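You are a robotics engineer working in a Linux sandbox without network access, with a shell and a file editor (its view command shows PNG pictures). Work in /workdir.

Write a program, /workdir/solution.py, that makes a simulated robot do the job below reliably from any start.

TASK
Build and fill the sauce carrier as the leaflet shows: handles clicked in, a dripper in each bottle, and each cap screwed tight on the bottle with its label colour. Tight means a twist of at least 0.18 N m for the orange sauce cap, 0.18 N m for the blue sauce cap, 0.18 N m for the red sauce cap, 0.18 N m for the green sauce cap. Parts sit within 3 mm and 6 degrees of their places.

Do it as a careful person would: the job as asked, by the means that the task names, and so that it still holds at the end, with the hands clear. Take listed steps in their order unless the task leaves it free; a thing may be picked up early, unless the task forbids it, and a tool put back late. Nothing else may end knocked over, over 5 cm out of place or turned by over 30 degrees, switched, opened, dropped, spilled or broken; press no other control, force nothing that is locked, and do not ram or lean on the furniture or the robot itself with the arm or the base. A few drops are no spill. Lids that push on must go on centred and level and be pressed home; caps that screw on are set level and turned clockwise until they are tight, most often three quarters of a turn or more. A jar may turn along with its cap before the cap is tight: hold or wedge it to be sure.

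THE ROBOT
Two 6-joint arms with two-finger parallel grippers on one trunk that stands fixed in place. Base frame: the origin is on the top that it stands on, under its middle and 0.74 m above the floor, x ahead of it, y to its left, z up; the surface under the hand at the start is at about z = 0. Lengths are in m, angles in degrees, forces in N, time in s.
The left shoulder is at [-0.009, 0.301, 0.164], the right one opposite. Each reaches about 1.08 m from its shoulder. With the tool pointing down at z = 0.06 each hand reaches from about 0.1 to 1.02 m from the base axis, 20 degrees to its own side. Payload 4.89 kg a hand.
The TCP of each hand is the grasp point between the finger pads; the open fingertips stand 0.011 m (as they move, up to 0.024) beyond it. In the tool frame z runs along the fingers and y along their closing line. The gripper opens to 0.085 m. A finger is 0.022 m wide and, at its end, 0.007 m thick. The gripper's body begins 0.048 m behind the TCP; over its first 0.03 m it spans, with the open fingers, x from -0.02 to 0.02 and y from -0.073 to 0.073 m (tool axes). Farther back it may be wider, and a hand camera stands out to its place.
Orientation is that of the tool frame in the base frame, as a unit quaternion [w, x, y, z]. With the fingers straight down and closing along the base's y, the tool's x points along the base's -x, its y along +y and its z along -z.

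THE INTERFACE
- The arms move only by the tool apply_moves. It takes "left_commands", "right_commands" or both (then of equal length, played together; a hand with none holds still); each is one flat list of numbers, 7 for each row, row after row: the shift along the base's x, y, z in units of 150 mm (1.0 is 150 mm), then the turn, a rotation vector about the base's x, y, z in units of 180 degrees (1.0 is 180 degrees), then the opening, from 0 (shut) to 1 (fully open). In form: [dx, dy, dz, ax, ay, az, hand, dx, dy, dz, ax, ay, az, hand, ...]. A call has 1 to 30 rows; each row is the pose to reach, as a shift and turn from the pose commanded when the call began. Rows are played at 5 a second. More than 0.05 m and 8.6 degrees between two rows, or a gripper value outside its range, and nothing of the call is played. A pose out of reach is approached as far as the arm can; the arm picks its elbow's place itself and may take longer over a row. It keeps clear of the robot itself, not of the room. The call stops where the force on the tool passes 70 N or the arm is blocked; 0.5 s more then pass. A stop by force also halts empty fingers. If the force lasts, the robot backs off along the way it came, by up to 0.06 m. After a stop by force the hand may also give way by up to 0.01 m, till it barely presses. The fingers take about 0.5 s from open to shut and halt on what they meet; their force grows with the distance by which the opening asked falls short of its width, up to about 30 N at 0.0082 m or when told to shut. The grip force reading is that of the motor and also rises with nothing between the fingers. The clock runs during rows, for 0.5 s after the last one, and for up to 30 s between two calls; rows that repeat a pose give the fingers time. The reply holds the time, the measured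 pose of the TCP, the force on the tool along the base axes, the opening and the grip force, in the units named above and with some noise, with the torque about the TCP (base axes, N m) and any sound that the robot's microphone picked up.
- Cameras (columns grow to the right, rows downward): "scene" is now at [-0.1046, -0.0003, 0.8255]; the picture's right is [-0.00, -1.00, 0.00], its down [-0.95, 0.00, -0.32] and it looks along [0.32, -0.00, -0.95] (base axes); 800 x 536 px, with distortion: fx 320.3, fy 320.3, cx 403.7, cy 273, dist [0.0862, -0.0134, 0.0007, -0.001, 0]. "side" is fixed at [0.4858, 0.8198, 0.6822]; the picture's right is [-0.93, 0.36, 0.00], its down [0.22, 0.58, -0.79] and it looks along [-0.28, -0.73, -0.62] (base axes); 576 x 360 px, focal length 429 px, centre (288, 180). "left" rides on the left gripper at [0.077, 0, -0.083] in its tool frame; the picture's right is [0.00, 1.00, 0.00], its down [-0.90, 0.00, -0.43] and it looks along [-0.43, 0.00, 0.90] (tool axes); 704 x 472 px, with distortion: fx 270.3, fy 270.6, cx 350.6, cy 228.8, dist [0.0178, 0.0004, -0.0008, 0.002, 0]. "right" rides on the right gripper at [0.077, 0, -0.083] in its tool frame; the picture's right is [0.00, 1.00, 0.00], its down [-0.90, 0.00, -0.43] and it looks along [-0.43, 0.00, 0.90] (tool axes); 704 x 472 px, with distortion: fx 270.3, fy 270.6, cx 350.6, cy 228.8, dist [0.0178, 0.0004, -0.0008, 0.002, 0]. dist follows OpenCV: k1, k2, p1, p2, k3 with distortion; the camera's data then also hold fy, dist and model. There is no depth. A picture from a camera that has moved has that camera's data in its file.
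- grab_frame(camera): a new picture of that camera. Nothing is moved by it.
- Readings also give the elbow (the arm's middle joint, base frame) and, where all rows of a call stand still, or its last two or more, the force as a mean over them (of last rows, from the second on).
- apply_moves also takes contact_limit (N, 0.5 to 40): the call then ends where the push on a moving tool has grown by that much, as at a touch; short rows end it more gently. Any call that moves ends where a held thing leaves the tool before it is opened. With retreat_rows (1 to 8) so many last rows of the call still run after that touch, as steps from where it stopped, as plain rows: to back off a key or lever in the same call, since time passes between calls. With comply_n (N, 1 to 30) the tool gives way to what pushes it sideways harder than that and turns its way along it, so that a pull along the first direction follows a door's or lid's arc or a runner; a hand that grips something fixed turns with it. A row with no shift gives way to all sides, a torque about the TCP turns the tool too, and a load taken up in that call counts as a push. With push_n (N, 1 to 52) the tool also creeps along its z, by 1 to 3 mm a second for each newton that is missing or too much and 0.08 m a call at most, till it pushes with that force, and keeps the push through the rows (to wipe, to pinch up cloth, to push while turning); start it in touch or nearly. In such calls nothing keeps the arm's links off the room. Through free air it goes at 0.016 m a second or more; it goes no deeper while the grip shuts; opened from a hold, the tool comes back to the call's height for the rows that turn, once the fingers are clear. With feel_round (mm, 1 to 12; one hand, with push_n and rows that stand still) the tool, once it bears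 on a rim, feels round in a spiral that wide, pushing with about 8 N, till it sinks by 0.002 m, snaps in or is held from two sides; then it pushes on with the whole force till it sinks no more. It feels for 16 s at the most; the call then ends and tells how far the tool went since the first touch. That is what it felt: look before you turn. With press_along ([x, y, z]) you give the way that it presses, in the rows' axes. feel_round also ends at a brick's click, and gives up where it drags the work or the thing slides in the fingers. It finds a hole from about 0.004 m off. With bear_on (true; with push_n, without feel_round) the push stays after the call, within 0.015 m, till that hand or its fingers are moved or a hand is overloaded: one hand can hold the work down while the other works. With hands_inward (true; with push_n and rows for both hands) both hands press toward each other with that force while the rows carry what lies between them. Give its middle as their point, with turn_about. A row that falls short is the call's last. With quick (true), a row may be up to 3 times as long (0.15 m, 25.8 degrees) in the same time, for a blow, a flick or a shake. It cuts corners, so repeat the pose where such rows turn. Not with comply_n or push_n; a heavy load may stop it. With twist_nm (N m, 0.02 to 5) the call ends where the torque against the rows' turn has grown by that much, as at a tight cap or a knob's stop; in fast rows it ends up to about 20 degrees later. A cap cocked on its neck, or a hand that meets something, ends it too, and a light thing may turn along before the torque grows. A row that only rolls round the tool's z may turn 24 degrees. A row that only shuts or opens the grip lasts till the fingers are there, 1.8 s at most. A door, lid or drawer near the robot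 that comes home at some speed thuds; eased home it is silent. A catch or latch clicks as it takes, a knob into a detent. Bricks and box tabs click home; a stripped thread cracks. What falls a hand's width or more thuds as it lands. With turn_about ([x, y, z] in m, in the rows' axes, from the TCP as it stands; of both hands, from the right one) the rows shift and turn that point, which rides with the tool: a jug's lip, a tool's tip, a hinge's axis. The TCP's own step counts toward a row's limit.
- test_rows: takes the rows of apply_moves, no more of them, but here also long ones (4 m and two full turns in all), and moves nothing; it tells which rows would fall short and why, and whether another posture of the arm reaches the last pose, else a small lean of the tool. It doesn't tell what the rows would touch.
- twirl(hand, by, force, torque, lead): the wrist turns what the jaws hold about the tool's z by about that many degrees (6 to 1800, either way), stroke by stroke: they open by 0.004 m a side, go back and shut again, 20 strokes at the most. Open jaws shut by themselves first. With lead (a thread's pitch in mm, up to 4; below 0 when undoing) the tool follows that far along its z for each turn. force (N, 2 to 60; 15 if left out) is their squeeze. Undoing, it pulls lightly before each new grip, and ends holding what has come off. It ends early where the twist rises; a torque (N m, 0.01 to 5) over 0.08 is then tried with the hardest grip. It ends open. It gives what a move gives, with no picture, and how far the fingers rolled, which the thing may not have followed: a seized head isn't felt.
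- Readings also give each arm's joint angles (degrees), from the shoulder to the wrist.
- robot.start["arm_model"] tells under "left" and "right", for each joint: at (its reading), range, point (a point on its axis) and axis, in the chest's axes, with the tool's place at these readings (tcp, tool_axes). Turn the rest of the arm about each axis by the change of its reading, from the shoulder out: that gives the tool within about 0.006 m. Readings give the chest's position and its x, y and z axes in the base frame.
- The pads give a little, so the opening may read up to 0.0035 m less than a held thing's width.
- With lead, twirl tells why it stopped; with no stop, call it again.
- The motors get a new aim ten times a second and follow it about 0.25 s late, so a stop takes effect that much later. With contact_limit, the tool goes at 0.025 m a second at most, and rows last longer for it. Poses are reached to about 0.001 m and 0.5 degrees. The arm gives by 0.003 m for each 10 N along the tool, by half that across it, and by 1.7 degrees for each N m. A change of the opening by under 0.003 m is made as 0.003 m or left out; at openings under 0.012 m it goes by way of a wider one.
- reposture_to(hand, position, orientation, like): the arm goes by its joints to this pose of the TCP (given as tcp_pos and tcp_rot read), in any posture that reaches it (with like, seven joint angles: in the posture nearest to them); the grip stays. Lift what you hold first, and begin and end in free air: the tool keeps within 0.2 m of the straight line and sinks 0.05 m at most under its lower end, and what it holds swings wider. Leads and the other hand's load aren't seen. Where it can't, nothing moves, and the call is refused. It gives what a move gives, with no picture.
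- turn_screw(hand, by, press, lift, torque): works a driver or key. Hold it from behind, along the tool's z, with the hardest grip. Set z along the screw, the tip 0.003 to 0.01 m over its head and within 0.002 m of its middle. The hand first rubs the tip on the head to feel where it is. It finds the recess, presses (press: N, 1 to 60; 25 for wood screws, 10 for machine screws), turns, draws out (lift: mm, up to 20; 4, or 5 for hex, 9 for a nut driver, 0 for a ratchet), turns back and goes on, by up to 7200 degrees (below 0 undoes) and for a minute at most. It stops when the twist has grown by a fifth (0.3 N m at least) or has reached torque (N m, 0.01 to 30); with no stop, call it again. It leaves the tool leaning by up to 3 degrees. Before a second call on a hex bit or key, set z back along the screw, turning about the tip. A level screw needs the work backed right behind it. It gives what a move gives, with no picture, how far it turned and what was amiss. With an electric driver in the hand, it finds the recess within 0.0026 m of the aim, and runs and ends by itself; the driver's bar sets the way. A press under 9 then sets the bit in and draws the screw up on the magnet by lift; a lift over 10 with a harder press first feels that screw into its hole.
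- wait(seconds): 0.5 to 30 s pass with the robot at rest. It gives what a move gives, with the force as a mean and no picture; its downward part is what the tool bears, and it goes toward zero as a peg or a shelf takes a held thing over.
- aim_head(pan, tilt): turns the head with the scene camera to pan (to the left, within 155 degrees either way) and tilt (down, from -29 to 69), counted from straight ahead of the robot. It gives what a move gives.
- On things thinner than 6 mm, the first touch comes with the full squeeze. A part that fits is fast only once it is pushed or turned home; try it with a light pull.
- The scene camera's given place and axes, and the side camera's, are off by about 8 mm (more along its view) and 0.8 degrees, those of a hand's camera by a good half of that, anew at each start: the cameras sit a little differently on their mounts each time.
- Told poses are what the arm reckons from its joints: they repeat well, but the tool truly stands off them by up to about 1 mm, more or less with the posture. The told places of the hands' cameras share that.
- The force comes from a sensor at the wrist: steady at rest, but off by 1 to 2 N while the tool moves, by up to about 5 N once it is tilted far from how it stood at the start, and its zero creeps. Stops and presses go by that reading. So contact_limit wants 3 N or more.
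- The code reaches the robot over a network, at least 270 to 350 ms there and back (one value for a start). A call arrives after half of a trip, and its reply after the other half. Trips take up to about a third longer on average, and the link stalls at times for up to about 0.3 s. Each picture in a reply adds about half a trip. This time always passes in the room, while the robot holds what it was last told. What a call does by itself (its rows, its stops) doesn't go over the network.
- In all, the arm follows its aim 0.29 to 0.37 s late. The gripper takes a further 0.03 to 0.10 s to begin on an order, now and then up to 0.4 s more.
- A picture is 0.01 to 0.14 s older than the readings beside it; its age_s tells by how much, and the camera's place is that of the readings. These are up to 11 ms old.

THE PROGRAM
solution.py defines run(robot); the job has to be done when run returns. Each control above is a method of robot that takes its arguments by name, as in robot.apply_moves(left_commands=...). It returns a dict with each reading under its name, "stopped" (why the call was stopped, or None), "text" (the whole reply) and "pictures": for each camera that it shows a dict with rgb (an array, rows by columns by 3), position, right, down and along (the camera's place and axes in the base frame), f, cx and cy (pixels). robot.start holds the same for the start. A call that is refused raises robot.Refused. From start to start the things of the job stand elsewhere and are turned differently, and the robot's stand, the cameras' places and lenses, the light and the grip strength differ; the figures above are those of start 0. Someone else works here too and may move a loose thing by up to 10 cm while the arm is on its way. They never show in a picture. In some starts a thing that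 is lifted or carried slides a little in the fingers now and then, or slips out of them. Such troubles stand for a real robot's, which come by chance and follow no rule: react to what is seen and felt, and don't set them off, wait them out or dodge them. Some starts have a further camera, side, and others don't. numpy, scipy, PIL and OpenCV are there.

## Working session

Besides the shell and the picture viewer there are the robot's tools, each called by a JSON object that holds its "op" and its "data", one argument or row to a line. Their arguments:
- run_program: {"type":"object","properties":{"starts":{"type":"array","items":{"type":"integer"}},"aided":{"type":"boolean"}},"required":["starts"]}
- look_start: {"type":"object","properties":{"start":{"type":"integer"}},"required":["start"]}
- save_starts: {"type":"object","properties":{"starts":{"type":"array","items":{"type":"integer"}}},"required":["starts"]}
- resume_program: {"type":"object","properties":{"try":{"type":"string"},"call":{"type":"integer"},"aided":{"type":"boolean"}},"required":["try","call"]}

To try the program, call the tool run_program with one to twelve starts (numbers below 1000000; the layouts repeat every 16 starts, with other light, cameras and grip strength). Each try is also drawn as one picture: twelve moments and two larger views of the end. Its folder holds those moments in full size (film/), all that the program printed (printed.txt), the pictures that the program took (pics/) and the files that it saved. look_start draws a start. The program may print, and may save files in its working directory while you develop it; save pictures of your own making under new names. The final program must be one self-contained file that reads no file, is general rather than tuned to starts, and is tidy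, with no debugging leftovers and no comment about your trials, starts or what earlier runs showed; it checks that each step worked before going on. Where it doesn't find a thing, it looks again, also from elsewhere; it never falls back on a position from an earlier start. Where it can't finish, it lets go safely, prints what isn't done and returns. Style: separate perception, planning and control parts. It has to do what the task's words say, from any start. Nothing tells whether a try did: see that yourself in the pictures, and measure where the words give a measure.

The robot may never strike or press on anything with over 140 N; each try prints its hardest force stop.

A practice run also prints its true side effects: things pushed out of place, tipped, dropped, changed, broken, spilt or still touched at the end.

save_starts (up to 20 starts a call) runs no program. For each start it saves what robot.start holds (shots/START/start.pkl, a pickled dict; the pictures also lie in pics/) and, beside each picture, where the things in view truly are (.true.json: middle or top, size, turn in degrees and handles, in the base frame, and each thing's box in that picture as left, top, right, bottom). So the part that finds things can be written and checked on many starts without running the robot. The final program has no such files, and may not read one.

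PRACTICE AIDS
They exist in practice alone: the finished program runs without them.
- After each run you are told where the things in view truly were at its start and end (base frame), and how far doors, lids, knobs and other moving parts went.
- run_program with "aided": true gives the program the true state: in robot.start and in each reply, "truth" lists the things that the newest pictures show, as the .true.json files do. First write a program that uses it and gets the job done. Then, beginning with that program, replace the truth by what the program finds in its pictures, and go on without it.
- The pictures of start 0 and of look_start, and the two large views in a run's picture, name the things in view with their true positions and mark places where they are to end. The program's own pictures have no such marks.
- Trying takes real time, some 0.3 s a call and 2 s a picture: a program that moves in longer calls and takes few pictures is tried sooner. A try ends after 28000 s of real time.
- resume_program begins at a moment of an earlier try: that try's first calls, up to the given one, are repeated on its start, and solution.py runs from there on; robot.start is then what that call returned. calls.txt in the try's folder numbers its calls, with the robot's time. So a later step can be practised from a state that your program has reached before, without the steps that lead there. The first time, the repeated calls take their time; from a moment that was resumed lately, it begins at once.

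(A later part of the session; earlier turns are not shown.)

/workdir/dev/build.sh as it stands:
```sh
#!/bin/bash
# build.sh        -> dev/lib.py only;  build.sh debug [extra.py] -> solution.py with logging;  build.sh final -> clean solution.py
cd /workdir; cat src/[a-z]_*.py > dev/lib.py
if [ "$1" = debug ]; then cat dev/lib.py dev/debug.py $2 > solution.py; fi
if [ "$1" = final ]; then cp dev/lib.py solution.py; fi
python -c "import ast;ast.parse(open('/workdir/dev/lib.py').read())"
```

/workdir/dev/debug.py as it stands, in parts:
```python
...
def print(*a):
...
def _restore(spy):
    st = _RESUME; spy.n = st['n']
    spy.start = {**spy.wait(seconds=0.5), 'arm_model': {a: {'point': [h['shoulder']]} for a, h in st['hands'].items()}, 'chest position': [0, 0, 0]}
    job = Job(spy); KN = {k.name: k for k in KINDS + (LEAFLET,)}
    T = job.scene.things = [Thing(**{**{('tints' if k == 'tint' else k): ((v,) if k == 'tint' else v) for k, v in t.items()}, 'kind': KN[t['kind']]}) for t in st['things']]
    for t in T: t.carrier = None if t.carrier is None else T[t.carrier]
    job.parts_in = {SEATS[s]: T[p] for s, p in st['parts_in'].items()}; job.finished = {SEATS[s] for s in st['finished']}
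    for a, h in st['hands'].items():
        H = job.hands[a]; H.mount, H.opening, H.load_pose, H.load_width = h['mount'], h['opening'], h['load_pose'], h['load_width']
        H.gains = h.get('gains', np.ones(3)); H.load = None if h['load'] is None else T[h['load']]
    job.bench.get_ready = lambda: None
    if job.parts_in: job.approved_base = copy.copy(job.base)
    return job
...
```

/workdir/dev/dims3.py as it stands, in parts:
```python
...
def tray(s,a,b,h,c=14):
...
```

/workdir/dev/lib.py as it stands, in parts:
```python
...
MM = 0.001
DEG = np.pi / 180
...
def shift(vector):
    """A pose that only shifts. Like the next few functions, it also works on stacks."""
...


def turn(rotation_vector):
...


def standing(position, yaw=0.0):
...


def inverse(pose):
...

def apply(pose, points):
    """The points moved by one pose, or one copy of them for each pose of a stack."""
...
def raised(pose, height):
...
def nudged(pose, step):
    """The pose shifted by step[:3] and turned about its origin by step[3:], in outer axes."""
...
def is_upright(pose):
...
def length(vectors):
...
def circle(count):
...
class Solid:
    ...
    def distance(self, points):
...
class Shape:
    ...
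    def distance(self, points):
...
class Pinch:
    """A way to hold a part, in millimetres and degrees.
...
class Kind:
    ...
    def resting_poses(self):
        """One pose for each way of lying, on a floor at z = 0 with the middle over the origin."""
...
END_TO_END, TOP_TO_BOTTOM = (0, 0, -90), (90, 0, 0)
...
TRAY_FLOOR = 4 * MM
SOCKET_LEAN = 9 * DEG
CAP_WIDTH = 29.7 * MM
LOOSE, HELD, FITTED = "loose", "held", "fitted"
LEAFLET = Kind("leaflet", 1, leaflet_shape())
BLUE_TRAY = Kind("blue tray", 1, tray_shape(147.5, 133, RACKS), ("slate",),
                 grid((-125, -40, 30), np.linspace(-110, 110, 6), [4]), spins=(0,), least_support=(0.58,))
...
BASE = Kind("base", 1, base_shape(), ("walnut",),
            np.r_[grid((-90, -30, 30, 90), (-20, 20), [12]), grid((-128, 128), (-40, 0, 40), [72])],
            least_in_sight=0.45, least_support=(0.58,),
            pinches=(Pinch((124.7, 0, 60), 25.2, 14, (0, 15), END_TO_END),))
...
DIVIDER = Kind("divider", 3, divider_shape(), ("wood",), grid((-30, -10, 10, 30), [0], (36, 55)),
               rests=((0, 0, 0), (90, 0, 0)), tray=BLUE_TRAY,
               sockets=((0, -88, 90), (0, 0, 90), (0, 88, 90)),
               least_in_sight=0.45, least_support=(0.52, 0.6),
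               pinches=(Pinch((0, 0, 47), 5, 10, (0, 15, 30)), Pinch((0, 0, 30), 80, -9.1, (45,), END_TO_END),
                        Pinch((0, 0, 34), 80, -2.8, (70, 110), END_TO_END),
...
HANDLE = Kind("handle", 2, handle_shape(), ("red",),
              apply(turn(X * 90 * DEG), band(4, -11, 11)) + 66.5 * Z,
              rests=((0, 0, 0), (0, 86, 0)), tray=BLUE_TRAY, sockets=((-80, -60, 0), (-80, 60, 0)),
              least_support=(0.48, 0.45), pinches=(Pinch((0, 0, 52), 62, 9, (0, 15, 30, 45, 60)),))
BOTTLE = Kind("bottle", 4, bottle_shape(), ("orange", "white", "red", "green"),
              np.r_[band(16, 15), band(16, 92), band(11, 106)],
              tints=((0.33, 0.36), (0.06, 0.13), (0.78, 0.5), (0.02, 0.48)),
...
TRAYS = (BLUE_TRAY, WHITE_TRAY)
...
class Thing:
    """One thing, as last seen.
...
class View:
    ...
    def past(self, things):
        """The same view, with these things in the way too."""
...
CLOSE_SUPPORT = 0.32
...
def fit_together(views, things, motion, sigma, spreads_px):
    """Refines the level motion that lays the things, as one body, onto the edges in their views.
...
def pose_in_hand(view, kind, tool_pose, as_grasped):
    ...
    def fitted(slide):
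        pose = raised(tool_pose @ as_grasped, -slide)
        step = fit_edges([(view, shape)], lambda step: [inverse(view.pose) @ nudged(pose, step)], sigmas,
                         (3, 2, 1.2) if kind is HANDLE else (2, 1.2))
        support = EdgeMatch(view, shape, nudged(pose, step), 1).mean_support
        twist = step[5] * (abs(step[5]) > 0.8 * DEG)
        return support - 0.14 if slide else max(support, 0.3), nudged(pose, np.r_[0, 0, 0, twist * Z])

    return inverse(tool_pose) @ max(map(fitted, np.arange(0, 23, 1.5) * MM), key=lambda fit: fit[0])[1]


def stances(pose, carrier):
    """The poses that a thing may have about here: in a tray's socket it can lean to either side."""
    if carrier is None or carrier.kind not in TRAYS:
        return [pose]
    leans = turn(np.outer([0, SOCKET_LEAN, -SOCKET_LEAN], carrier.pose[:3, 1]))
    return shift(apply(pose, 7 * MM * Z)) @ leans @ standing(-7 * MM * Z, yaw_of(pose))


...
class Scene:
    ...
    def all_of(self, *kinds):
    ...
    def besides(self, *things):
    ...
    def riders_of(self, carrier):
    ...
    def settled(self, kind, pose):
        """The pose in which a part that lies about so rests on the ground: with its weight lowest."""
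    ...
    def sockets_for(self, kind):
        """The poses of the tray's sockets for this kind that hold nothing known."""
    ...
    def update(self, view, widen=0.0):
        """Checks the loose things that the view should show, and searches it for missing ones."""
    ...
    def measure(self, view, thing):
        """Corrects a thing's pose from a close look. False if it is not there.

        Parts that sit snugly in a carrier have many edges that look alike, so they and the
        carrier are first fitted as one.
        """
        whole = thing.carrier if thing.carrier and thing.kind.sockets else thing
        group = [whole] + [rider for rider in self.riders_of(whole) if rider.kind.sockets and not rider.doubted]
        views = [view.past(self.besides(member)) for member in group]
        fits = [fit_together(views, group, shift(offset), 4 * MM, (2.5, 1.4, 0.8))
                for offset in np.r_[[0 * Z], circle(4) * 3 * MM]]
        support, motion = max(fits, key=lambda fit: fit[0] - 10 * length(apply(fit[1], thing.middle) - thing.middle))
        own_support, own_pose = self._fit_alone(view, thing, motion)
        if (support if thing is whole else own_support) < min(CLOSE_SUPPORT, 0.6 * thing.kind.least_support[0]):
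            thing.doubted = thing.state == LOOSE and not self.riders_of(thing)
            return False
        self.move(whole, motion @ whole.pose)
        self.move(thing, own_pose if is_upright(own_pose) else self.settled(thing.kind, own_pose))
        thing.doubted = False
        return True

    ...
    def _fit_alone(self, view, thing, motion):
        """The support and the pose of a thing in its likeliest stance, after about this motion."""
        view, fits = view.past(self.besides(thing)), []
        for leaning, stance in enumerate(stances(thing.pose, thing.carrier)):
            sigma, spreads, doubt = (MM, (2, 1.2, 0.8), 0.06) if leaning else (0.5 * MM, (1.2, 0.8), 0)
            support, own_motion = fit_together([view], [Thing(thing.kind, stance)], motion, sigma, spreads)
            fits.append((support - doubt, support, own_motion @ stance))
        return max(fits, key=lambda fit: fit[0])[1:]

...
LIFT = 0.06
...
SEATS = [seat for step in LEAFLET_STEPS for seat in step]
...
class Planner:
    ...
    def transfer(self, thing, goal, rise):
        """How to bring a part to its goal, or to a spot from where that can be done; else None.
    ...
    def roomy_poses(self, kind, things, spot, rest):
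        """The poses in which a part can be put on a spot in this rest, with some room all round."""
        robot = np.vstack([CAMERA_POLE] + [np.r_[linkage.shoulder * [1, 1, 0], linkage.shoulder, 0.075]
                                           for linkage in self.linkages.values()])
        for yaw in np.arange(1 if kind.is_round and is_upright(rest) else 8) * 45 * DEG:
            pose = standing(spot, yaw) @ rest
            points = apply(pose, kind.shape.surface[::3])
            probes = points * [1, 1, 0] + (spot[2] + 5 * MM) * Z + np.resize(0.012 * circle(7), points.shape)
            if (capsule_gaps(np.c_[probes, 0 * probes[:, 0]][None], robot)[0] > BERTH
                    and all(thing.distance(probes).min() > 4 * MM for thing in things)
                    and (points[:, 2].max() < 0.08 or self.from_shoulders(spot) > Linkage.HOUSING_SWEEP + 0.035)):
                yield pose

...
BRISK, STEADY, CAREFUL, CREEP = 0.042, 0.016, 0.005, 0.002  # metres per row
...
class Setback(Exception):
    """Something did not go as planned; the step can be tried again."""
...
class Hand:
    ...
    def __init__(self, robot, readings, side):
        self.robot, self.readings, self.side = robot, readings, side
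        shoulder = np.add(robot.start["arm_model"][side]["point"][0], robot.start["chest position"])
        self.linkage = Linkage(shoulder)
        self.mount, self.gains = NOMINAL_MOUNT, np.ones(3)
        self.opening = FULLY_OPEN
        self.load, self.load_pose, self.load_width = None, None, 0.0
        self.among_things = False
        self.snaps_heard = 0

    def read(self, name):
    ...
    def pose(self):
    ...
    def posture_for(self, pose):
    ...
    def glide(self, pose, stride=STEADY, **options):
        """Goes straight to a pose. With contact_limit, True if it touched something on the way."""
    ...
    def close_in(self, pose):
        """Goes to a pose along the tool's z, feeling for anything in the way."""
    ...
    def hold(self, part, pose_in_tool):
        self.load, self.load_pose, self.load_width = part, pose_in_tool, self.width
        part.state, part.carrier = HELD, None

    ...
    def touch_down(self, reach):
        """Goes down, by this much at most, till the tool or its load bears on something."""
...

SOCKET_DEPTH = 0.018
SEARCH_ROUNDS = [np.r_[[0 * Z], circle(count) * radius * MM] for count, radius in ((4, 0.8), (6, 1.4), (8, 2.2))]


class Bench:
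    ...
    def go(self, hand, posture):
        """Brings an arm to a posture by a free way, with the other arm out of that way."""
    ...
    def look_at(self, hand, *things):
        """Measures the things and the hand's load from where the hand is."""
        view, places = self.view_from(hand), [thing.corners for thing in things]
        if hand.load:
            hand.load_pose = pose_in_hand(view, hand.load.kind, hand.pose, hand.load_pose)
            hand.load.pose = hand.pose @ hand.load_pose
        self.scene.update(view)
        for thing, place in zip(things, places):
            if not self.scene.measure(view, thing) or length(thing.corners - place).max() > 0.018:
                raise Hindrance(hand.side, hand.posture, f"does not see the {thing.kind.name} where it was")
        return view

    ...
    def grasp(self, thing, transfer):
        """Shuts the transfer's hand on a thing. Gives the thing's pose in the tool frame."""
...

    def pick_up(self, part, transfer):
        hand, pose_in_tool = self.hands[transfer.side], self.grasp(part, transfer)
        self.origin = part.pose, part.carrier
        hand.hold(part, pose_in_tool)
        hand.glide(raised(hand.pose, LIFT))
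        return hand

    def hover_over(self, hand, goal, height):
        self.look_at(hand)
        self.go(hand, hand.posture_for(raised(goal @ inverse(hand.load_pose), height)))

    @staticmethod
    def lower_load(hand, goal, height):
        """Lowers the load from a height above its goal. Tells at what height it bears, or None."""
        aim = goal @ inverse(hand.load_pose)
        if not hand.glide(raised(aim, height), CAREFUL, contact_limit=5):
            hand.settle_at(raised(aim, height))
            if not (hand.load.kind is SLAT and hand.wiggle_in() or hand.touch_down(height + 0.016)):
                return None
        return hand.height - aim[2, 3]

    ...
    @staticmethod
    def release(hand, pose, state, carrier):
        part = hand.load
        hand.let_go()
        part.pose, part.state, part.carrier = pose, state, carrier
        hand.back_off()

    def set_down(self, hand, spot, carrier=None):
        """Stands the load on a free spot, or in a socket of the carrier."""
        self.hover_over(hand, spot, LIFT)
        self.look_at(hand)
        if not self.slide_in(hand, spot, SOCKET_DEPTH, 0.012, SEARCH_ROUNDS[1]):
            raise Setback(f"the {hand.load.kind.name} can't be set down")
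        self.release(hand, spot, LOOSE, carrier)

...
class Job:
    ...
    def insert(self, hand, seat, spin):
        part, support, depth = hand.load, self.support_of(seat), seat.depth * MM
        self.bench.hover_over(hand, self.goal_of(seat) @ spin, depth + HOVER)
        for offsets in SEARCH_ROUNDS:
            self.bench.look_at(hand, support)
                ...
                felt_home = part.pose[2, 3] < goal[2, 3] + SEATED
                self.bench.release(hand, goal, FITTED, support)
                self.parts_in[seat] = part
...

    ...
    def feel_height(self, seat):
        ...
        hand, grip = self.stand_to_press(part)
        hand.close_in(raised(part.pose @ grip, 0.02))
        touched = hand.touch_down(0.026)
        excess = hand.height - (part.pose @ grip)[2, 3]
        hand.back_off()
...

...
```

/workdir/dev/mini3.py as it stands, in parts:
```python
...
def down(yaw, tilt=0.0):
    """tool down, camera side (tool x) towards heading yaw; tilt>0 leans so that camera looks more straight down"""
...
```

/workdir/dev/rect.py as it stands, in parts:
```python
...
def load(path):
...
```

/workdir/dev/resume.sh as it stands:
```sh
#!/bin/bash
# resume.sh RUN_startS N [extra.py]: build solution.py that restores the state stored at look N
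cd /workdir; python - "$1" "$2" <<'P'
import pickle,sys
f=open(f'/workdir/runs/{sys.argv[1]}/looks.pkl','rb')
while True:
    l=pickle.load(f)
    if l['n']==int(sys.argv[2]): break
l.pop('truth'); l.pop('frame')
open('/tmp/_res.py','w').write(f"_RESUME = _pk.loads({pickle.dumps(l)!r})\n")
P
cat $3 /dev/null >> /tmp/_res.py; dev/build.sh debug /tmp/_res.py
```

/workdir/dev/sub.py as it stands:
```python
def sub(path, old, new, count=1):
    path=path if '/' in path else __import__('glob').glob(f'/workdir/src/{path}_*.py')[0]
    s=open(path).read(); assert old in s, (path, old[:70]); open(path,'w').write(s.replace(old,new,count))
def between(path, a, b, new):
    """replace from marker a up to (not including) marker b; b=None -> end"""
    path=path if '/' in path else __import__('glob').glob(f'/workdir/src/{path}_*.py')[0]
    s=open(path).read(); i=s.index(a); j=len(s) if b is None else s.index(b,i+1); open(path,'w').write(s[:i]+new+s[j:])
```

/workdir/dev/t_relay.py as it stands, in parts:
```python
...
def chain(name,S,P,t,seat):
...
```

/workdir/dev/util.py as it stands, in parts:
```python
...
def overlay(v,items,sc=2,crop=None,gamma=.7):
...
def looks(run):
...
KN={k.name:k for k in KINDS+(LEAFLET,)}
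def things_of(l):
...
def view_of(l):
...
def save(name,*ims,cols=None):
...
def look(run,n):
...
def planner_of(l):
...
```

```bash
cd /workdir/dev && cat > tmp.py <<'E'
from sub import *
sub('e','''        return support - 0.14 if slide else max(support, 0.3), nudged(pose, np.r_[0, 0, 0, twist * Z])

    return inverse(tool_pose) @ max(map(fitted, np.arange(0, 23, 1.5) * MM), key=lambda fit: fit[0])[1]
''','''        return support - 0.14 if slide else max(support, 0.3), slide, twist

    _, slide, twist = max(map(fitted, np.arange(0, 23, 1.5) * MM))
    return inverse(tool_pose) @ nudged(tool_pose @ as_grasped, np.r_[-min(slide, 0.012) * Z, twist * Z])
''')
sub('h','''        self.load, self.load_pose, self.load_width = None, None, 0.0
''','''        self.load, self.load_width = None, 0.0
        self.load_pose = self.load_as_grasped = None
''')
sub('h','''        self.load, self.load_pose, self.load_width = part, pose_in_tool, self.width
''','''        self.load, self.load_width = part, self.width
        self.load_pose = self.load_as_grasped = pose_in_tool
''')
sub('i','hand.pose, hand.load_pose)\n            hand.load.pose','hand.pose, hand.load_as_grasped)\n            hand.load.pose')
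between('i','    def pick_up','    @staticmethod\n    def lower_load','''    def pick_up(self, part, transfer):
        """Grasps and lifts a part. If it slides far between the pads, it goes straight back down."""
        hand, pose_in_tool = self.hands[transfer.side], self.grasp(part, transfer)
        self.origin, grasp = (part.pose, part.carrier), hand.pose
        hand.hold(part, pose_in_tool)
        hand.glide(raised(grasp, LIFT))
        self.look_at(hand)
        if (hand.pose @ pose_in_tool - part.pose)[2, 3] > INSECURE_SLIDE:
            hand.touch_down(LIFT + 3 * MM)
            if hand.height - grasp[2, 3] > INSECURE_SLIDE / 2:
                self.release(hand, *self.origin)
                raise Setback(f"the {part.kind.name} slid in the fingers")
            hand.hold(part, pose_in_tool)
            hand.glide(raised(grasp, LIFT))
        return hand

    def hover_over(self, hand, goal, height):
        self.go(hand, hand.posture_for(raised(goal @ inverse(hand.load_pose), height)))

''')
sub('i','def release(hand, pose, state, carrier):','def release(hand, pose, carrier, state=LOOSE):')
sub('i','self.release(hand, spot, LOOSE, carrier)','self.release(hand, spot, carrier)')
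sub('i','release(hand, goal, FITTED, support)','release(hand, goal, support, FITTED)')
sub('i','SOCKET_DEPTH = 0.018\n','SOCKET_DEPTH = 0.018\nINSECURE_SLIDE = 0.01\n')
sub('/workdir/dev/debug.py',"H.gains = h.get","H.load_as_grasped = H.load_pose; H.gains = h.get")
E
python tmp.py; cd ..; dev/build.sh; cd dev; cat > tmp.py <<'E'
from util import *
ims=[]
for n in (163,169,173,185):
    l=look('026_start50',n); v=view_of(l); sc,P=planner_of(l)
    d=[t for t in sc.all_of(DIVIDER) if t.state==LOOSE][0]
    whole=d.carrier; group=[whole]+[r for r in sc.riders_of(whole) if r.kind.sockets and not r.doubted]
    views=[v.past(sc.besides(m)) for m in group]
    fits=[fit_together(views,group,shift(o),4*MM,(2.5,1.4,.8)) for o in np.r_[[0*Z],circle(4)*3*MM]]
    print(n,[(round(s,2),((apply(m,d.middle)-d.middle)*1000).round(1)[:2]) for s,m in fits])
    s,m=max(fits,key=lambda fit: fit[0]-10*length(apply(fit[1],d.middle)-d.middle))
    so,po=sc._fit_alone(v,d,m); print('  own',so,po[:3,2],(apply(po,DIVIDER.shape.middle)*1000))
    ims.append(overlay(v,[(DIVIDER.shape,po),(whole.kind.shape,m@whole.pose)],3,(295,110,405,330)))
save('a',*ims)
E
python tmp.py
```

```text
163 [(np.float64(0.73), array([0.2, 0.7])), (np.float64(0.73), array([0.2, 0.7])), (np.float64(0.73), array([0.2, 0.7])), (np.float64(0.73), array([0.2, 0.7])), (np.float64(0.73), array([0.2, 0.7]))]
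  own 0.29133862090426144 [0. 0. 1.] [284.07 900.03  32.  ]
169 [(np.float64(0.74), array([1.4, 0.1])), (np.float64(0.74), array([1.4, 0.1])), (np.float64(0.74), array([1.4, 0.1])), (np.float64(0.74), array([1.4, 0.1])), (np.float64(0.74), array([1.4, 0.1]))]
  own 0.18557731111277803 [0. 0. 1.] [286.59 900.06  32.  ]
173 [(np.float64(0.71), array([ 0.8, -0.2])), (np.float64(0.71), array([ 0.8, -0.2])), (np.float64(0.71), array([ 0.8, -0.2])), (np.float64(0.71), array([ 0.8, -0.2])), (np.float64(0.71), array([ 0.8, -0.2]))]
  own 0.18662800601270965 [0. 0. 1.] [286.79 900.17  32.  ]
185 [(np.float64(0.73), array([ 0.1, -0.6])), (np.float64(0.73), array([ 0.1, -0.6])), (np.float64(0.73), array([ 0.1, -0.6])), (np.float64(0.73), array([ 0.1, -0.6])), (np.float64(0.73), array([ 0.1, -0.6]))]
  own 0.2655775934151881 [0. 0. 1.] [284.19 899.8   32.  ]
```

View /workdir/pics/a.png

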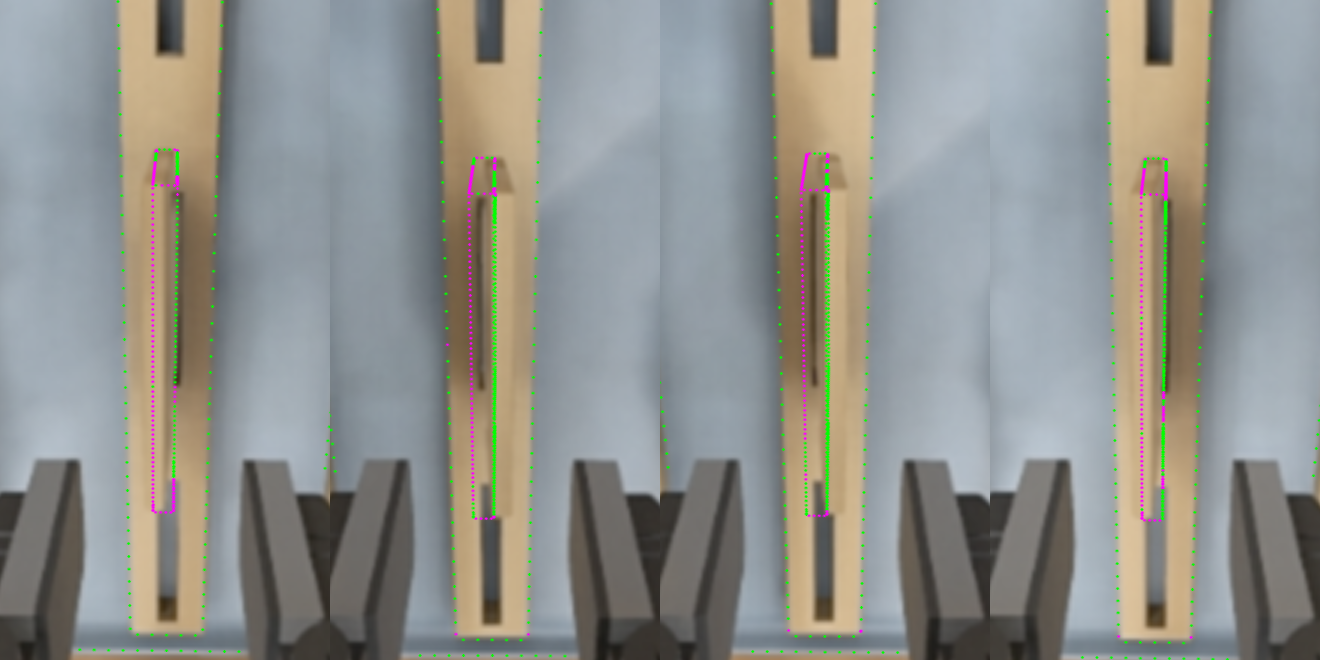

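```bash
cd /workdir/dev && cat > tmp.py <<'E'
from sub import *
sub('e','leans = turn(np.outer([0, SOCKET_LEAN, -SOCKET_LEAN], carrier.pose[:3, 1]))','leans = turn(np.outer(SOCKET_LEANS, carrier.pose[:3, 1]) * DEG)')
sub('c','SOCKET_LEAN = 9 * DEG','SOCKET_LEANS = (0, 3, -3, 6, -6, 9, -9)')
sub('e','''        carrier are first fitted as one.
''','''        carrier are first fitted as one. One that is racked is taken to be there if its tray is.
''')
sub('e','''        if (support if thing is whole else own_support) < min(CLOSE_SUPPORT, 0.6 * thing.kind.least_support[0]):
''','''        if thing is not whole and whole.kind not in TRAYS:
            support = own_support
        if support < min(CLOSE_SUPPORT, 0.6 * thing.kind.least_support[0]):
''')
sub('e','''            sigma, spreads, doubt = (MM, (2, 1.2, 0.8), 0.06) if leaning else (0.5 * MM, (1.2, 0.8), 0)
            support, own_motion = fit_together([view], [Thing(thing.kind, stance)], motion, sigma, spreads)
            fits.append((support - doubt, support, own_motion @ stance))
''','''            sigma, spreads = (MM, (2, 1.2, 0.8)) if leaning else (0.5 * MM, (1.2, 0.8))
            support, own_motion = fit_together([view], [Thing(thing.kind, stance)], motion, sigma, spreads)
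            fits.append((support - 0.1 if leaning else max(support, 0.3), support, own_motion @ stance))
''')
E
python tmp.py; cd ..; dev/build.sh; cd dev; cat > t_rack.py <<'E'
# close-ups of racked parts: chosen lean vs truth
from util import *
import re
out=[]
for d in sorted(glob.glob('/workdir/runs/02[0256]_start*'))[int(sys.argv[1])::2]:
    run=d.split('/')[-1]; L={l['n']:l for l in looks(run)}
    for m in re.finditer(r'^(\d+) \d+ +closeup \w+ < (slat|divider|handle) \[ *([-\d.]+) +([-\d.]+).*loose.*tilt(\d+)',open(d+'/log.txt').read(),re.M):
        l=L.get(int(m[1]))
        if not l or not l['file'] or (m[5]=='0' and run[:3]!='026' and m[2]!='handle'): continue
        sc,P=planner_of(l); v=view_of(l); t=min(sc.all_of(KN[m[2]]),key=lambda t:length(t.pose[:2,3]*1000-[float(m[3]),float(m[4])]))
        if not t.carrier or t.carrier.kind not in TRAYS: continue
        ok=sc.measure(v,t); x=min((x for x in l['truth'] if m[2] in x['name']),key=lambda x:length(x['centre']-t.middle))
        e=(x['centre']-t.middle)*1000; lean=np.arccos(min(t.pose[2,2],1))/DEG; out.append(e)
        if lean>1 or int(m[5]) or not ok or abs(e[1])>1.5: print(run[1:],m[1],m[2],ok,'true',m[5],'est',round(lean),e.round(1)[:2],end=' | ',flush=True)
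print(len(out),np.std(out,axis=0))
E
(timeout 560 python t_rack.py 0 > /tmp/r0.txt 2>&1 &); timeout 560 python t_rack.py 1; sleep 5; cat /tmp/r0.txt
```

```text
20_start17 168 divider True true 9 est 0 [  3.3 -87.7] | 20_start17 250 divider True true 9 est 9 [-0.1  0.2] | 22_start38 94 divider True true 9 est 9 [-0.6 -0.7] | 25_start35 146 divider True true 9 est 9 [ 0.5 -0.5] | 25_start43 209 divider True true 71 est 0 [-46.  -69.7] | 26_start56 264 divider True true 20 est 0 [ 0.3 -9.5] | 26_start56 271 divider True true 20 est 3 [ -1.5 -10.8] | 26_start60 34 slat True true 0 est 3 [ 0.8 -0.5] | 62 [ 5.84 14.09  2.4 ]
20_start22 143 divider True true 9 est 0 [ 2.4 -1. ] | 20_start22 149 divider True true 9 est 9 [-0.  -0.4] | 20_start22 163 divider True true 9 est 0 [ 2. -1.] | 20_start22 173 divider True true 9 est 9 [-0.5 -0.7] | 20_start36 334 slat True true 3 est 0 [-0.2 -1.3] | 26_start48 120 divider True true 0 est 0 [-0.3  1.7] | 26_start50 163 divider True true 3 est 3 [-0.1 -0. ] | 26_start50 169 divider True true 3 est 3 [-0.5 -0.1] | 26_start50 173 divider True true 3 est 6 [-1.8 -0.1] | 26_start50 185 divider True true 3 est 0 [-1.2  0.2] | 26_start50 192 divider True true 3 est 6 [-1.8  0. ] | 26_start50 197 divider True true 3 est 3 [0.1 0.2] | 26_start50 210 divider True true 3 est 6 [-2. -0.] | 26_start50 222 divider True true 3 est 3 [0.1 0.2] | 
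```

```bash
cd /workdir/dev && cat > tmp.py <<'E'
from sub import *
sub('i','''        hand.close_in(raised(part.pose @ grip, 0.02))
        touched = hand.touch_down(0.026)
''','''        touched = hand.glide(raised(part.pose @ grip, 0.02), CAREFUL, contact_limit=5) or hand.touch_down(0.026)
''')
sub('g','''        """The poses in which a part can be put on a spot in this rest, with some room all round."""
''','''        """The poses in which a part can be put on a spot in this rest, with some room all round.

        A handle stands nowhere but in its rack.
        """
        if kind is HANDLE and is_upright(rest):
            yield from self.scene.sockets_for(kind)
            return
''')
sub('c','''              least_support=(0.48, 0.45), pinches=(Pinch((0, 0, 52), 62, 9, (0, 15, 30, 45, 60)),))''','''              least_support=(0.48, 0.45),
              pinches=(Pinch((0, 0, 52), 62, 9, (0, 15, 30, 45, 60)), Pinch((0, 0, 44), 62, 1, (70,)),
                       Pinch((0, 0, 42), 62, -1.8, (55,))))''')
E
python tmp.py; cd ..; dev/build.sh; cat dev/t_relay.py; sed -n '/^class Room/,$p' src/f_arm.py
```

```text
from util import *
def chain(name,S,P,t,seat):
    base=S.all_of(BASE)[0]; goal=seat.pose_on(base.pose); out=[]
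    for k in range(5):
        t0=time.time(); tr=P.transfer(t,goal,seat.depth*MM+HOVER)
        if not tr: out.append(f'NO PLAN {time.time()-t0:.0f}s'); break
        tilt=lambda p: round(np.arccos(np.clip(-p[2,2],-1,1))/DEG)
        out.append(f"{tr.side[0]} p{t.kind.pinches.index(tr.pinch)} {tilt(t.pose@tr.grip)}>{tilt(tr.goal@tr.spin@tr.grip)} at{Thing(t.kind,tr.goal).middle} {time.time()-t0:.0f}s")
        t.pose=tr.goal@tr.spin
        if tr.goal is goal: break
    print(name,' | '.join(out),flush=True)
def case(r,n,K,c,yaw,seat,rest=-1):
    l=look(r,n); S,P=planner_of(l); t=min([t for t in S.all_of(K) if t.state!=FITTED],key=lambda t:length(t.middle[:2]-c)-t.doubted)
    t.doubted=False; t.carrier=None; t.state=LOOSE; t.pose=S.settled(K,standing(np.r_[c,0],yaw*DEG)@K.resting_poses[rest]); chain(f'{r} {K.name} {t.pose[2,:3]}',S,P,t,SEATS[seat])
if __name__=='__main__':
  if sys.argv[1]=='a':
    case('025_start33',218,BOTTLE,[.247,-.23],196,5); case('025_start35',311,BOTTLE,[.336,-.1737],36,5)
    case('025_start56',210,BOTTLE,[.434,-.155],254,6); case('025_start57',206,BOTTLE,[.363,.106],266,8)
    case('022_start32',293,BOTTLE,[.323,-.325],0,6)
  else:
    l=look('025_start43',182); S,P=planner_of(l); S.update(view_of(l)); t=[t for t in S.all_of(DIVIDER) if t.state==LOOSE][0]; print(t.middle,t.pose[2]); chain('43',S,P,t,SEATS[4])
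    for r in '025_start33','025_start42','025_start48','025_start54':
        l=[l for l in looks(r) if l['hands']['left']['load'] is not None][0]; tray=[t for t in things_of(l) if t.kind is BLUE_TRAY][0]
        case(r,l['n'],SLAT,tray.middle[:2]+[.033,0],90,0)
class Room:
    """What one arm has to keep clear of: things, capsules, and the planes round its work.

    Only the `strip` of the table (from y, to y) is known; elsewhere the hand stays high.
    """
    linkage: Linkage
    things: list
    capsules: np.ndarray
    strip: tuple = (0, 0)
    wall: float = 0.6
    ceiling = 0.68
    unknown_height = 0.27
    robot_berth = 0.031
    housing_bulge = 0.026

    def gaps_to_things(self, spheres):
        gaps = np.full(spheres.shape[:-1], 2 * BERTH)
        for thing in self.things:
            shape = thing.kind.shape
            extent = length(shape.bounds.high - shape.middle)
            near = length(spheres[..., :3] - thing.middle) - spheres[..., 3] < extent + gaps
            local = apply(inverse(thing.pose), spheres[near, :3])
            nearer = shape.bounds.distance(local) - spheres[near, 3] < gaps[near]
            near[near] = nearer
            if nearer.any():
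                gaps[near] = np.minimum(gaps[near], shape.distance(local[nearer]) - spheres[near, 3])
        return gaps.min(axis=-1)

    def clearance(self, postures, width, load=np.zeros((0, 3))):
        """By posture, the least gap round the arm, the hand and the points of its load."""
        result = np.full(len(postures), -1.0)
        allowed = self.linkage.allows(postures)
        if not allowed.any():
            return result
        own, poses = self.linkage.capsules(postures[allowed]), self.linkage.poses(postures[allowed])
        held = np.r_[hand_spheres(round(width, 3)), np.c_[load, np.zeros(len(load))]]
        hand = np.dstack([apply(poses, held[:, :3]), np.tile(held[:, 3], (len(poses), 1))])
        front = np.hstack([hand, beads(own[:, Linkage.LOWER + 1:], 5)])
        moving = np.hstack([front, beads(own[:, Linkage.UPPER:Linkage.LOWER + 1], 9)])
        bulky = beads(own[:, Linkage.ELBOW:-1], 9) + [0, 0, 0, self.housing_bulge]
        x, y, z, radius = np.moveaxis(front, -1, 0)
        floor = np.where((self.strip[0] < y) & (y < self.strip[1]), 0, self.unknown_height)
        planes = np.min([z - floor, self.wall - x, self.ceiling - z] - radius, axis=(0, 2))
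        robot = np.min([capsule_gaps(moving, self.capsules), capsule_gaps(front, own[:, :Linkage.ELBOW]),
                        capsule_gaps(hand, own[:, [Linkage.LOWER]]) + 0.01], axis=0)
        things = self.gaps_to_things(np.hstack([moving, bulky]))
        result[allowed] = np.min([planes, things, 3 * (robot - self.robot_berth)], axis=0)
        return result

    def free_headings(self, posture):
        """The range that the arm can swing through before its shoulder housing nears a thing."""
        ends = []
        for limit in Linkage.LOW[0], Linkage.HIGH[0]:
            sweep = np.linspace(posture, np.r_[limit, posture[1:]], 240)
            gaps = self.gaps_to_things(beads(self.linkage.capsules(sweep)[:, [Linkage.HOUSING]], 4))
            ends.append(sweep[np.cumprod(gaps >= min(gaps[0], 0.6 * BERTH)).sum() - 1, 0])
        return ends

    def _waypoints(self, ends, count=200):
        """Postures to pass through: above both ends of a way, and scattered round them."""
        above = [np.r_[end[:2], height, end[3:5] * level, end[5]] for end in ends for level in (1, 0)
                 for height in np.arange(CRUISE, min(end[2] + 0.01, CRUISE - 0.01), -0.035)]
        low, high = ends.min(axis=0) - 0.7, ends.max(axis=0) + 0.7
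        low[1:5], high[1:5] = (0.22, 0.24, 0, 0), (0.65, CRUISE + 0.01, 0, 0)
        return np.r_[np.unique(np.round(above, 3), axis=0), np.random.default_rng(0).uniform(low, high, (count, 6))]

    def route(self, start, goal, width, load=np.zeros((0, 3))):
        """The postures to go through from start to goal, or None if no free way is found.

        The way keeps a full berth, but for its ends, which may be in tight places. A load is carried low.
        """
        ends = np.array([start, goal])
        end_gaps = self.clearance(ends, width, load)
        extra = self._waypoints(ends)
        low, high = self.free_headings(start) + np.array([-3, 3]) * DEG
        if not low < goal[0] < high:
            return None
        extra[:, 0] = np.clip(extra[:, 0], low, high)
        nodes = np.r_[ends, extra[self.clearance(extra, width, load) > min(BERTH, end_gaps.max())]]

        @lru_cache(maxsize=None)
        def is_free(a, b):
            way = np.linspace(nodes[a], nodes[b], int(lengths[a, b] / 0.014))
            from_ends = cdist(way * TRAVEL_WEIGHTS, ends * TRAVEL_WEIGHTS)
            needed = np.minimum((end_gaps - 1.5 * MM + np.maximum(from_ends - 0.06, 0) / 6).min(axis=1), BERTH)
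            return all(np.all(self.clearance(way[first::4], width, load) >= needed[first::4])
                       for first in (2, 0, 1, 3))

        lengths = cdist(nodes * TRAVEL_WEIGHTS, nodes * TRAVEL_WEIGHTS) + 0.1
        costs = lengths * np.exp(2 * bool(len(load)) * np.add.outer(nodes[:, 2], nodes[:, 2]))
        for _ in range(500):
            totals, previous = dijkstra(costs, indices=1, return_predecessors=True)
            if np.isinf(totals[0]):
                break
            path = [0]
            while path[-1] != 1:
                path.append(previous[path[-1]])
            blocked = next((leg for leg in zip(path, path[1:]) if not is_free(*sorted(leg))), None)
            if blocked is None:
                return nodes[path[1:]]
            costs[blocked] = costs[blocked[::-1]] = 0
        return None
```

```bash
cd /workdir/dev && cat > t_handle.py <<'E'
from t_relay import *
l=look('026_start53',694); S,P=planner_of(l); S.update(view_of(l)); t=[t for t in S.all_of(HANDLE) if t.state==LOOSE][0]; print(t.middle,t.pose[:3,:3].round(2).tolist()); chain('53',S,P,t,SEATS[-1])
rng=np.random.default_rng(int(sys.argv[1]))
for r in sys.argv[2:]:
    l=[l for l in looks(r) if any(h['load'] is not None and l['things'][h['load']]['kind']=='handle' for h in l['hands'].values())][0]
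    T=things_of(l); tray=[t for t in T if t.kind is BLUE_TRAY][0]; base=[t for t in T if t.kind is BASE][0]
    for k in range(3):
        while True:
            c=tray.middle+rng.uniform(-1,1,3)*[.15,.2,0]
            if all(t.distance(c[None])[0]>.05 for t in T if t.kind in (BASE,HANDLE) and t.state!=HELD): break
        S,P=planner_of(l); t=[t for t in S.all_of(HANDLE) if t.state==HELD][0]; t.state=LOOSE
        t.pose=S.settled(HANDLE,standing(c*[1,1,0],rng.uniform(0,6.28))@HANDLE.resting_poses[1]); chain(f'{r} {(c-tray.middle)[:2]} {t.pose[2,:3]}',S,P,t,SEATS[-1])
E
(timeout 500 python t_handle.py 1 026_start48 026_start57 026_start52 > /tmp/r0.txt 2>&1 &); timeout 500 python t_handle.py 2 026_start33 026_start35 022_start34; sleep 3; cat /tmp/r0.txt
```

```text
[0.5  0.45 0.01] [[-0.2, -0.93, 0.32], [-0.08, 0.34, 0.94], [-0.98, 0.16, -0.14]]
53 NO PLAN 0s
026_start33 [-0.07 -0.08] [-0.87  0.28 -0.41] NO PLAN 0s
026_start33 [0.03 0.09] [-1.    0.    0.08] l p2 31>55 at[0.25 0.39 0.04] 1s | r p0 15>15 at[0.26 0.04 0.09] 0s
026_start33 [-0.1  -0.03] [-0.96 -0.12 -0.24] NO PLAN 0s
026_start35 [0.04 0.19] [-1.    0.    0.07] l p2 31>55 at[0.25 0.39 0.04] 1s | r p0 15>15 at[0.35 0.02 0.09] 0s
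026_start35 [-0.09 -0.06] [-1.   -0.    0.08] r p1 15>16 at[0.2  0.18 0.01] 7s | l p2 31>55 at[0.25 0.39 0.04] 1s | r p0 15>15 at[0.35 0.02 0.09] 0s
026_start35 [ 0.08 -0.07] [-1.    0.    0.07] r p1 16>16 at[0.45 0.18 0.01] 7s | l p2 31>55 at[0.25 0.39 0.04] 1s | r p0 15>15 at[0.35 0.02 0.09] 0s
022_start34 [-0.09  0.15] [-0.97 -0.03  0.24] l p1 6>70 at[0.2  0.84 0.04] 1s | l p0 0>0 at[0.31 0.46 0.09] 0s
022_start34 [ 0.04 -0.04] [-1.  -0.1  0. ] NO PLAN 0s
022_start34 [ 0.11 -0.02] [-1.    0.    0.07] l p1 16>70 at[0.2  0.84 0.04] 1s | l p0 0>0 at[0.31 0.46 0.09] 0s
[0.5  0.45 0.01] [[-0.2, -0.93, 0.32], [-0.08, 0.34, 0.94], [-0.98, 0.16, -0.14]]
53 NO PLAN 0s
026_start48 [0.   0.18] [-1.    0.    0.07] NO PLAN 0s
026_start48 [-0.06 -0.03] [-0.99  0.    0.13] r p1 13>16 at[0.3  0.08 0.01] 8s | l p2 31>55 at[0.21 0.24 0.04] 1s | l p0 0>0 at[ 0.32 -0.11  0.09] 0s
026_start48 [ 0.01 -0.19] [-1.   -0.    0.07] l p1 16>16 at[0.35 0.03 0.01] 8s | r p2 31>55 at[0.21 0.24 0.04] 1s | l p0 0>0 at[ 0.32 -0.11  0.09] 0s
026_start57 [-0.01 -0.15] [-0.94 -0.    0.34] l p2 15>55 at[0.25 0.79 0.04] 0s | l p0 0>0 at[0.47 0.6  0.09] 0s
026_start57 [-0.    0.19] [-1.   -0.    0.07] l p1 16>70 at[0.25 0.79 0.04] 0s | l p0 0>0 at[0.47 0.6  0.09] 0s
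026_start57 [ 0.01 -0.09] [-1.    0.    0.01] l p1 20>70 at[0.25 0.79 0.04] 1s | l p0 0>0 at[0.47 0.6  0.09] 0s
026_start52 [ 0.   -0.15] [-0.99 -0.   -0.16] NO PLAN 0s
026_start52 [0.03 0.17] [-1.    0.    0.07] NO PLAN 0s
026_start52 [-0.01 -0.18] [-0.99  0.   -0.12] NO PLAN 0s
```

```bash
cd /workdir/dev && cat > tmp.py <<'E'
from util import *
ims=[]
for n in (696,):
    l=look('026_start53',n); v=view_of(l); S,P=planner_of(l); S.update(v); t=[t for t in S.all_of(HANDLE) if t.state==LOOSE][0]
    ims.append(overlay(v,[(HANDLE.shape,t.pose)],2,(100,0,604,380)))
    print(S.all_of(LEAFLET)[0].pose[:3,3], v.eye)
save('a',*ims)
E
python tmp.py
```

```text
[0.5  0.16 0.  ] [0.38 0.48 0.34]
```

View /workdir/pics/a.png

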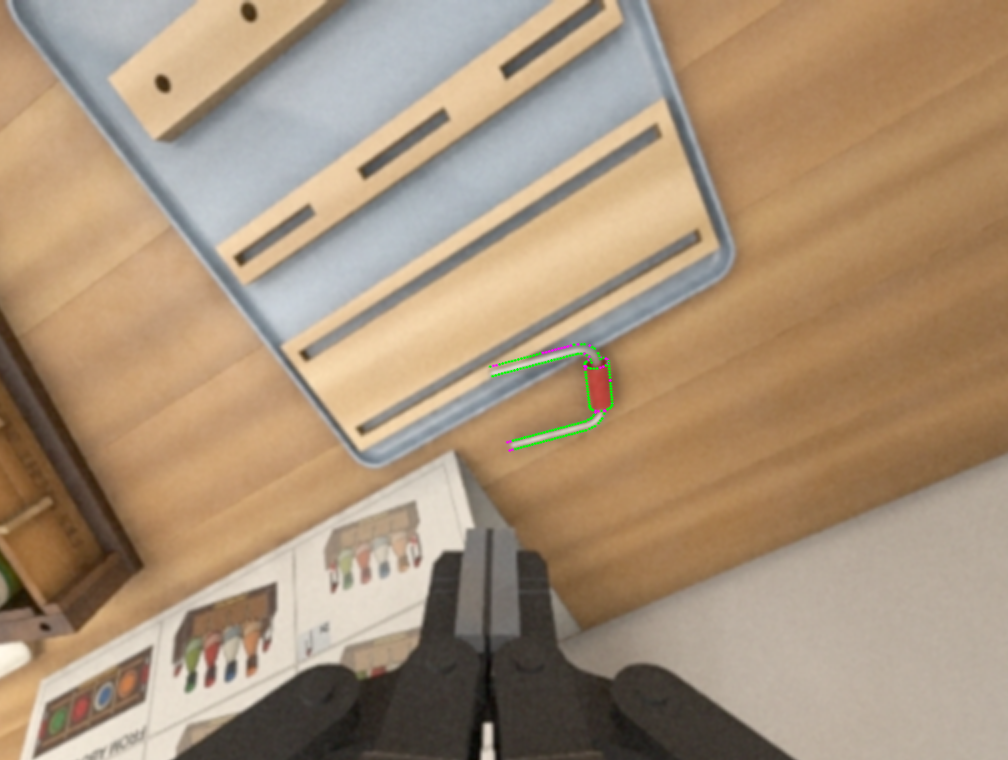

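```bash
cd /workdir/dev && cat > tmp.py <<'E'
from sub import *
sub('c','''Pinch((0, 0, 42), 62, -1.8, (55,))))''','''Pinch((0, 0, 42), 62, -1.8, (55,)), Pinch((0, 0, 66.5), 14.8, 3, (80, 90, 100), TOP_TO_BOTTOM),
                       Pinch((0, 28.1, 40), 5.8, 2, (70, 85, 100))))''')
E
python tmp.py; cd ..; dev/build.sh; cd dev; (timeout 500 python t_handle.py 1 026_start48 026_start57 026_start52 > /tmp/r0.txt 2>&1 &); timeout 500 python t_handle.py 2 026_start33 026_start35 022_start34 | cut -c1-120; sleep 8; cat /tmp/r0.txt | cut -c1-120
```

```text
[0.5  0.45 0.01] [[-0.2, -0.93, 0.32], [-0.08, 0.34, 0.94], [-0.98, 0.16, -0.14]]
53 l p3 13>4 at[0.45 0.23 0.01] 14s | l p2 31>55 at[0.26 0.39 0.04] 1s | l p0 15>15 at[0.44 0.07 0.09] 0s
026_start33 [-0.07 -0.08] [-0.87  0.28 -0.41] NO PLAN 0s
026_start33 [0.03 0.09] [-1.    0.    0.08] l p2 31>55 at[0.25 0.39 0.04] 1s | r p0 15>15 at[0.26 0.04 0.09] 0s
026_start33 [-0.1  -0.03] [-0.96 -0.12 -0.24] NO PLAN 0s
026_start35 [0.04 0.19] [-1.    0.    0.07] l p2 31>55 at[0.25 0.39 0.04] 1s | r p0 15>15 at[0.35 0.02 0.09] 0s
026_start35 [-0.09 -0.06] [-1.   -0.    0.08] r p1 15>16 at[0.2  0.18 0.01] 9s | l p2 31>55 at[0.25 0.39 0.04] 1s | r p0
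026_start35 [ 0.08 -0.07] [-1.    0.    0.07] r p1 16>16 at[0.45 0.18 0.01] 8s | l p2 31>55 at[0.25 0.39 0.04] 1s | r p0
022_start34 [-0.09  0.15] [-0.97 -0.03  0.24] l p1 6>70 at[0.2  0.84 0.04] 1s | l p0 0>0 at[0.31 0.46 0.09] 0s
022_start34 [ 0.04 -0.04] [-1.  -0.1  0. ] l p4 21>70 at[0.2  0.84 0.04] 1s | l p0 0>0 at[0.31 0.46 0.09] 0s
022_start34 [ 0.11 -0.02] [-1.    0.    0.07] l p1 16>70 at[0.2  0.84 0.04] 1s | l p0 0>0 at[0.31 0.46 0.09] 0s
[0.5  0.45 0.01] [[-0.2, -0.93, 0.32], [-0.08, 0.34, 0.94], [-0.98, 0.16, -0.14]]
53 l p3 13>4 at[0.45 0.23 0.01] 14s | l p2 31>55 at[0.26 0.39 0.04] 1s | l p0 15>15 at[0.44 0.07 0.09] 0s
026_start48 [0.   0.18] [-1.    0.    0.07] l p3 4>4 at[0.3  0.08 0.01] 10s | l p2 31>55 at[0.21 0.24 0.04] 1s | l p0 0>
026_start48 [-0.06 -0.03] [-0.99  0.    0.13] r p1 13>16 at[0.3  0.08 0.01] 10s | l p2 31>55 at[0.21 0.24 0.04] 1s | l p
```

```bash
cd /workdir && dev/resume.sh 026_start53 694 && sed -n 692,697p runs/026_start53/calls.txt | cut -c1-100
```

```text
692 1488.0 s apply_moves
693 1490.1 s apply_moves
694 1490.6 s grab_frame
695 1495.0 s apply_moves
696 1495.5 s grab_frame
697 1497.7 s apply_moves
```

{"op": "resume_program", "data": {
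  "try": "026_start53",
  "call": 694,
  "aided": true
}}

```text
start 53: the program ran to its end; ended at 1803 s after 147 calls; force stops 0; side effects: none; picture: runs/027_start53/film.png
truly, at the start (base frame, m): sauce carrier base middle [0.32, 0.119, 0.036], turned -20.0 degrees; notched side slat middle [0.455, 0.45, 0.032], turned -90.0 degrees; notched side slat middle [0.397, 0.45, 0.032], turned -90.0 degrees; divider middle [0.335, 0.538, 0.032], turned -90.0 degrees; divider middle [0.335, 0.45, 0.032], turned -90.0 degrees; divider middle [0.335, 0.362, 0.032], turned -90.0 degrees; comeback sauce bottle middle [0.3, -0.21, 0.075], turned -90.0 degrees; white dripper middle [0.44, -0.06, 0.015], turned -90.0 degrees; ranch sauce bottle middle [0.44, -0.21, 0.075], turned -90.0 degrees; white dripper middle [0.37, -0.06, 0.015], turned -90.0 degrees; hot pepper sauce bottle middle [0.095, -0.091, 0.071], turned 65.0 degrees; white dripper middle [0.3, -0.06, 0.015], turned -90.0 degrees; green tomato sauce bottle middle [0.37, -0.21, 0.075], turned -90.0 degrees; white dripper middle [0.23, -0.06, 0.015], turned -90.0 degrees; wire carrier handle middle [0.255, 0.51, 0.041], turned 0.0 degrees; wire carrier handle middle [0.255, 0.39, 0.041], turned 0.0 degrees
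truly, at the end (base frame, m): sauce carrier base middle [0.323, 0.119, 0.036], turned -20.0 degrees; notched side slat middle [0.313, 0.09, 0.04], turned 160.0 degrees; notched side slat middle [0.334, 0.147, 0.04], turned 160.0 degrees; divider middle [0.377, 0.1, 0.04], turned -110.0 degrees; divider middle [0.27, 0.138, 0.04], turned -110.0 degrees; divider middle [0.324, 0.118, 0.04], turned -110.0 degrees; comeback sauce bottle middle [0.244, 0.148, 0.083], turned -34.0 degrees; white dripper middle [0.297, 0.127, 0.156], turned 160.0 degrees; ranch sauce bottle middle [0.297, 0.127, 0.083], turned 173.0 degrees; white dripper middle [0.404, 0.09, 0.156], turned 142.0 degrees; hot pepper sauce bottle middle [0.351, 0.11, 0.083], turned -19.0 degrees; white dripper middle [0.244, 0.148, 0.156], turned 151.0 degrees; green tomato sauce bottle middle [0.404, 0.09, 0.083], turned 159.0 degrees; white dripper middle [0.351, 0.109, 0.156], turned 167.0 degrees; wire carrier handle middle [0.444, 0.075, 0.089], turned -20.0 degrees; wire carrier handle middle [0.203, 0.163, 0.089], turned -20.0 degrees
738 Setback: the left arm does not see the handle where it was.
771 Setback: the handle did not click.
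779 Setback: the handle did not click.
787 Setback: the handle did not click.
799 Setback: the handle did not click.
808 Setback: the handle did not click.
818 Setback: the handle did not click.
826 Setback: the handle did not click.
837 Setback: the handle did not click.
841 Not done: handle.
calls 841 sim 1803 cpu 40
```

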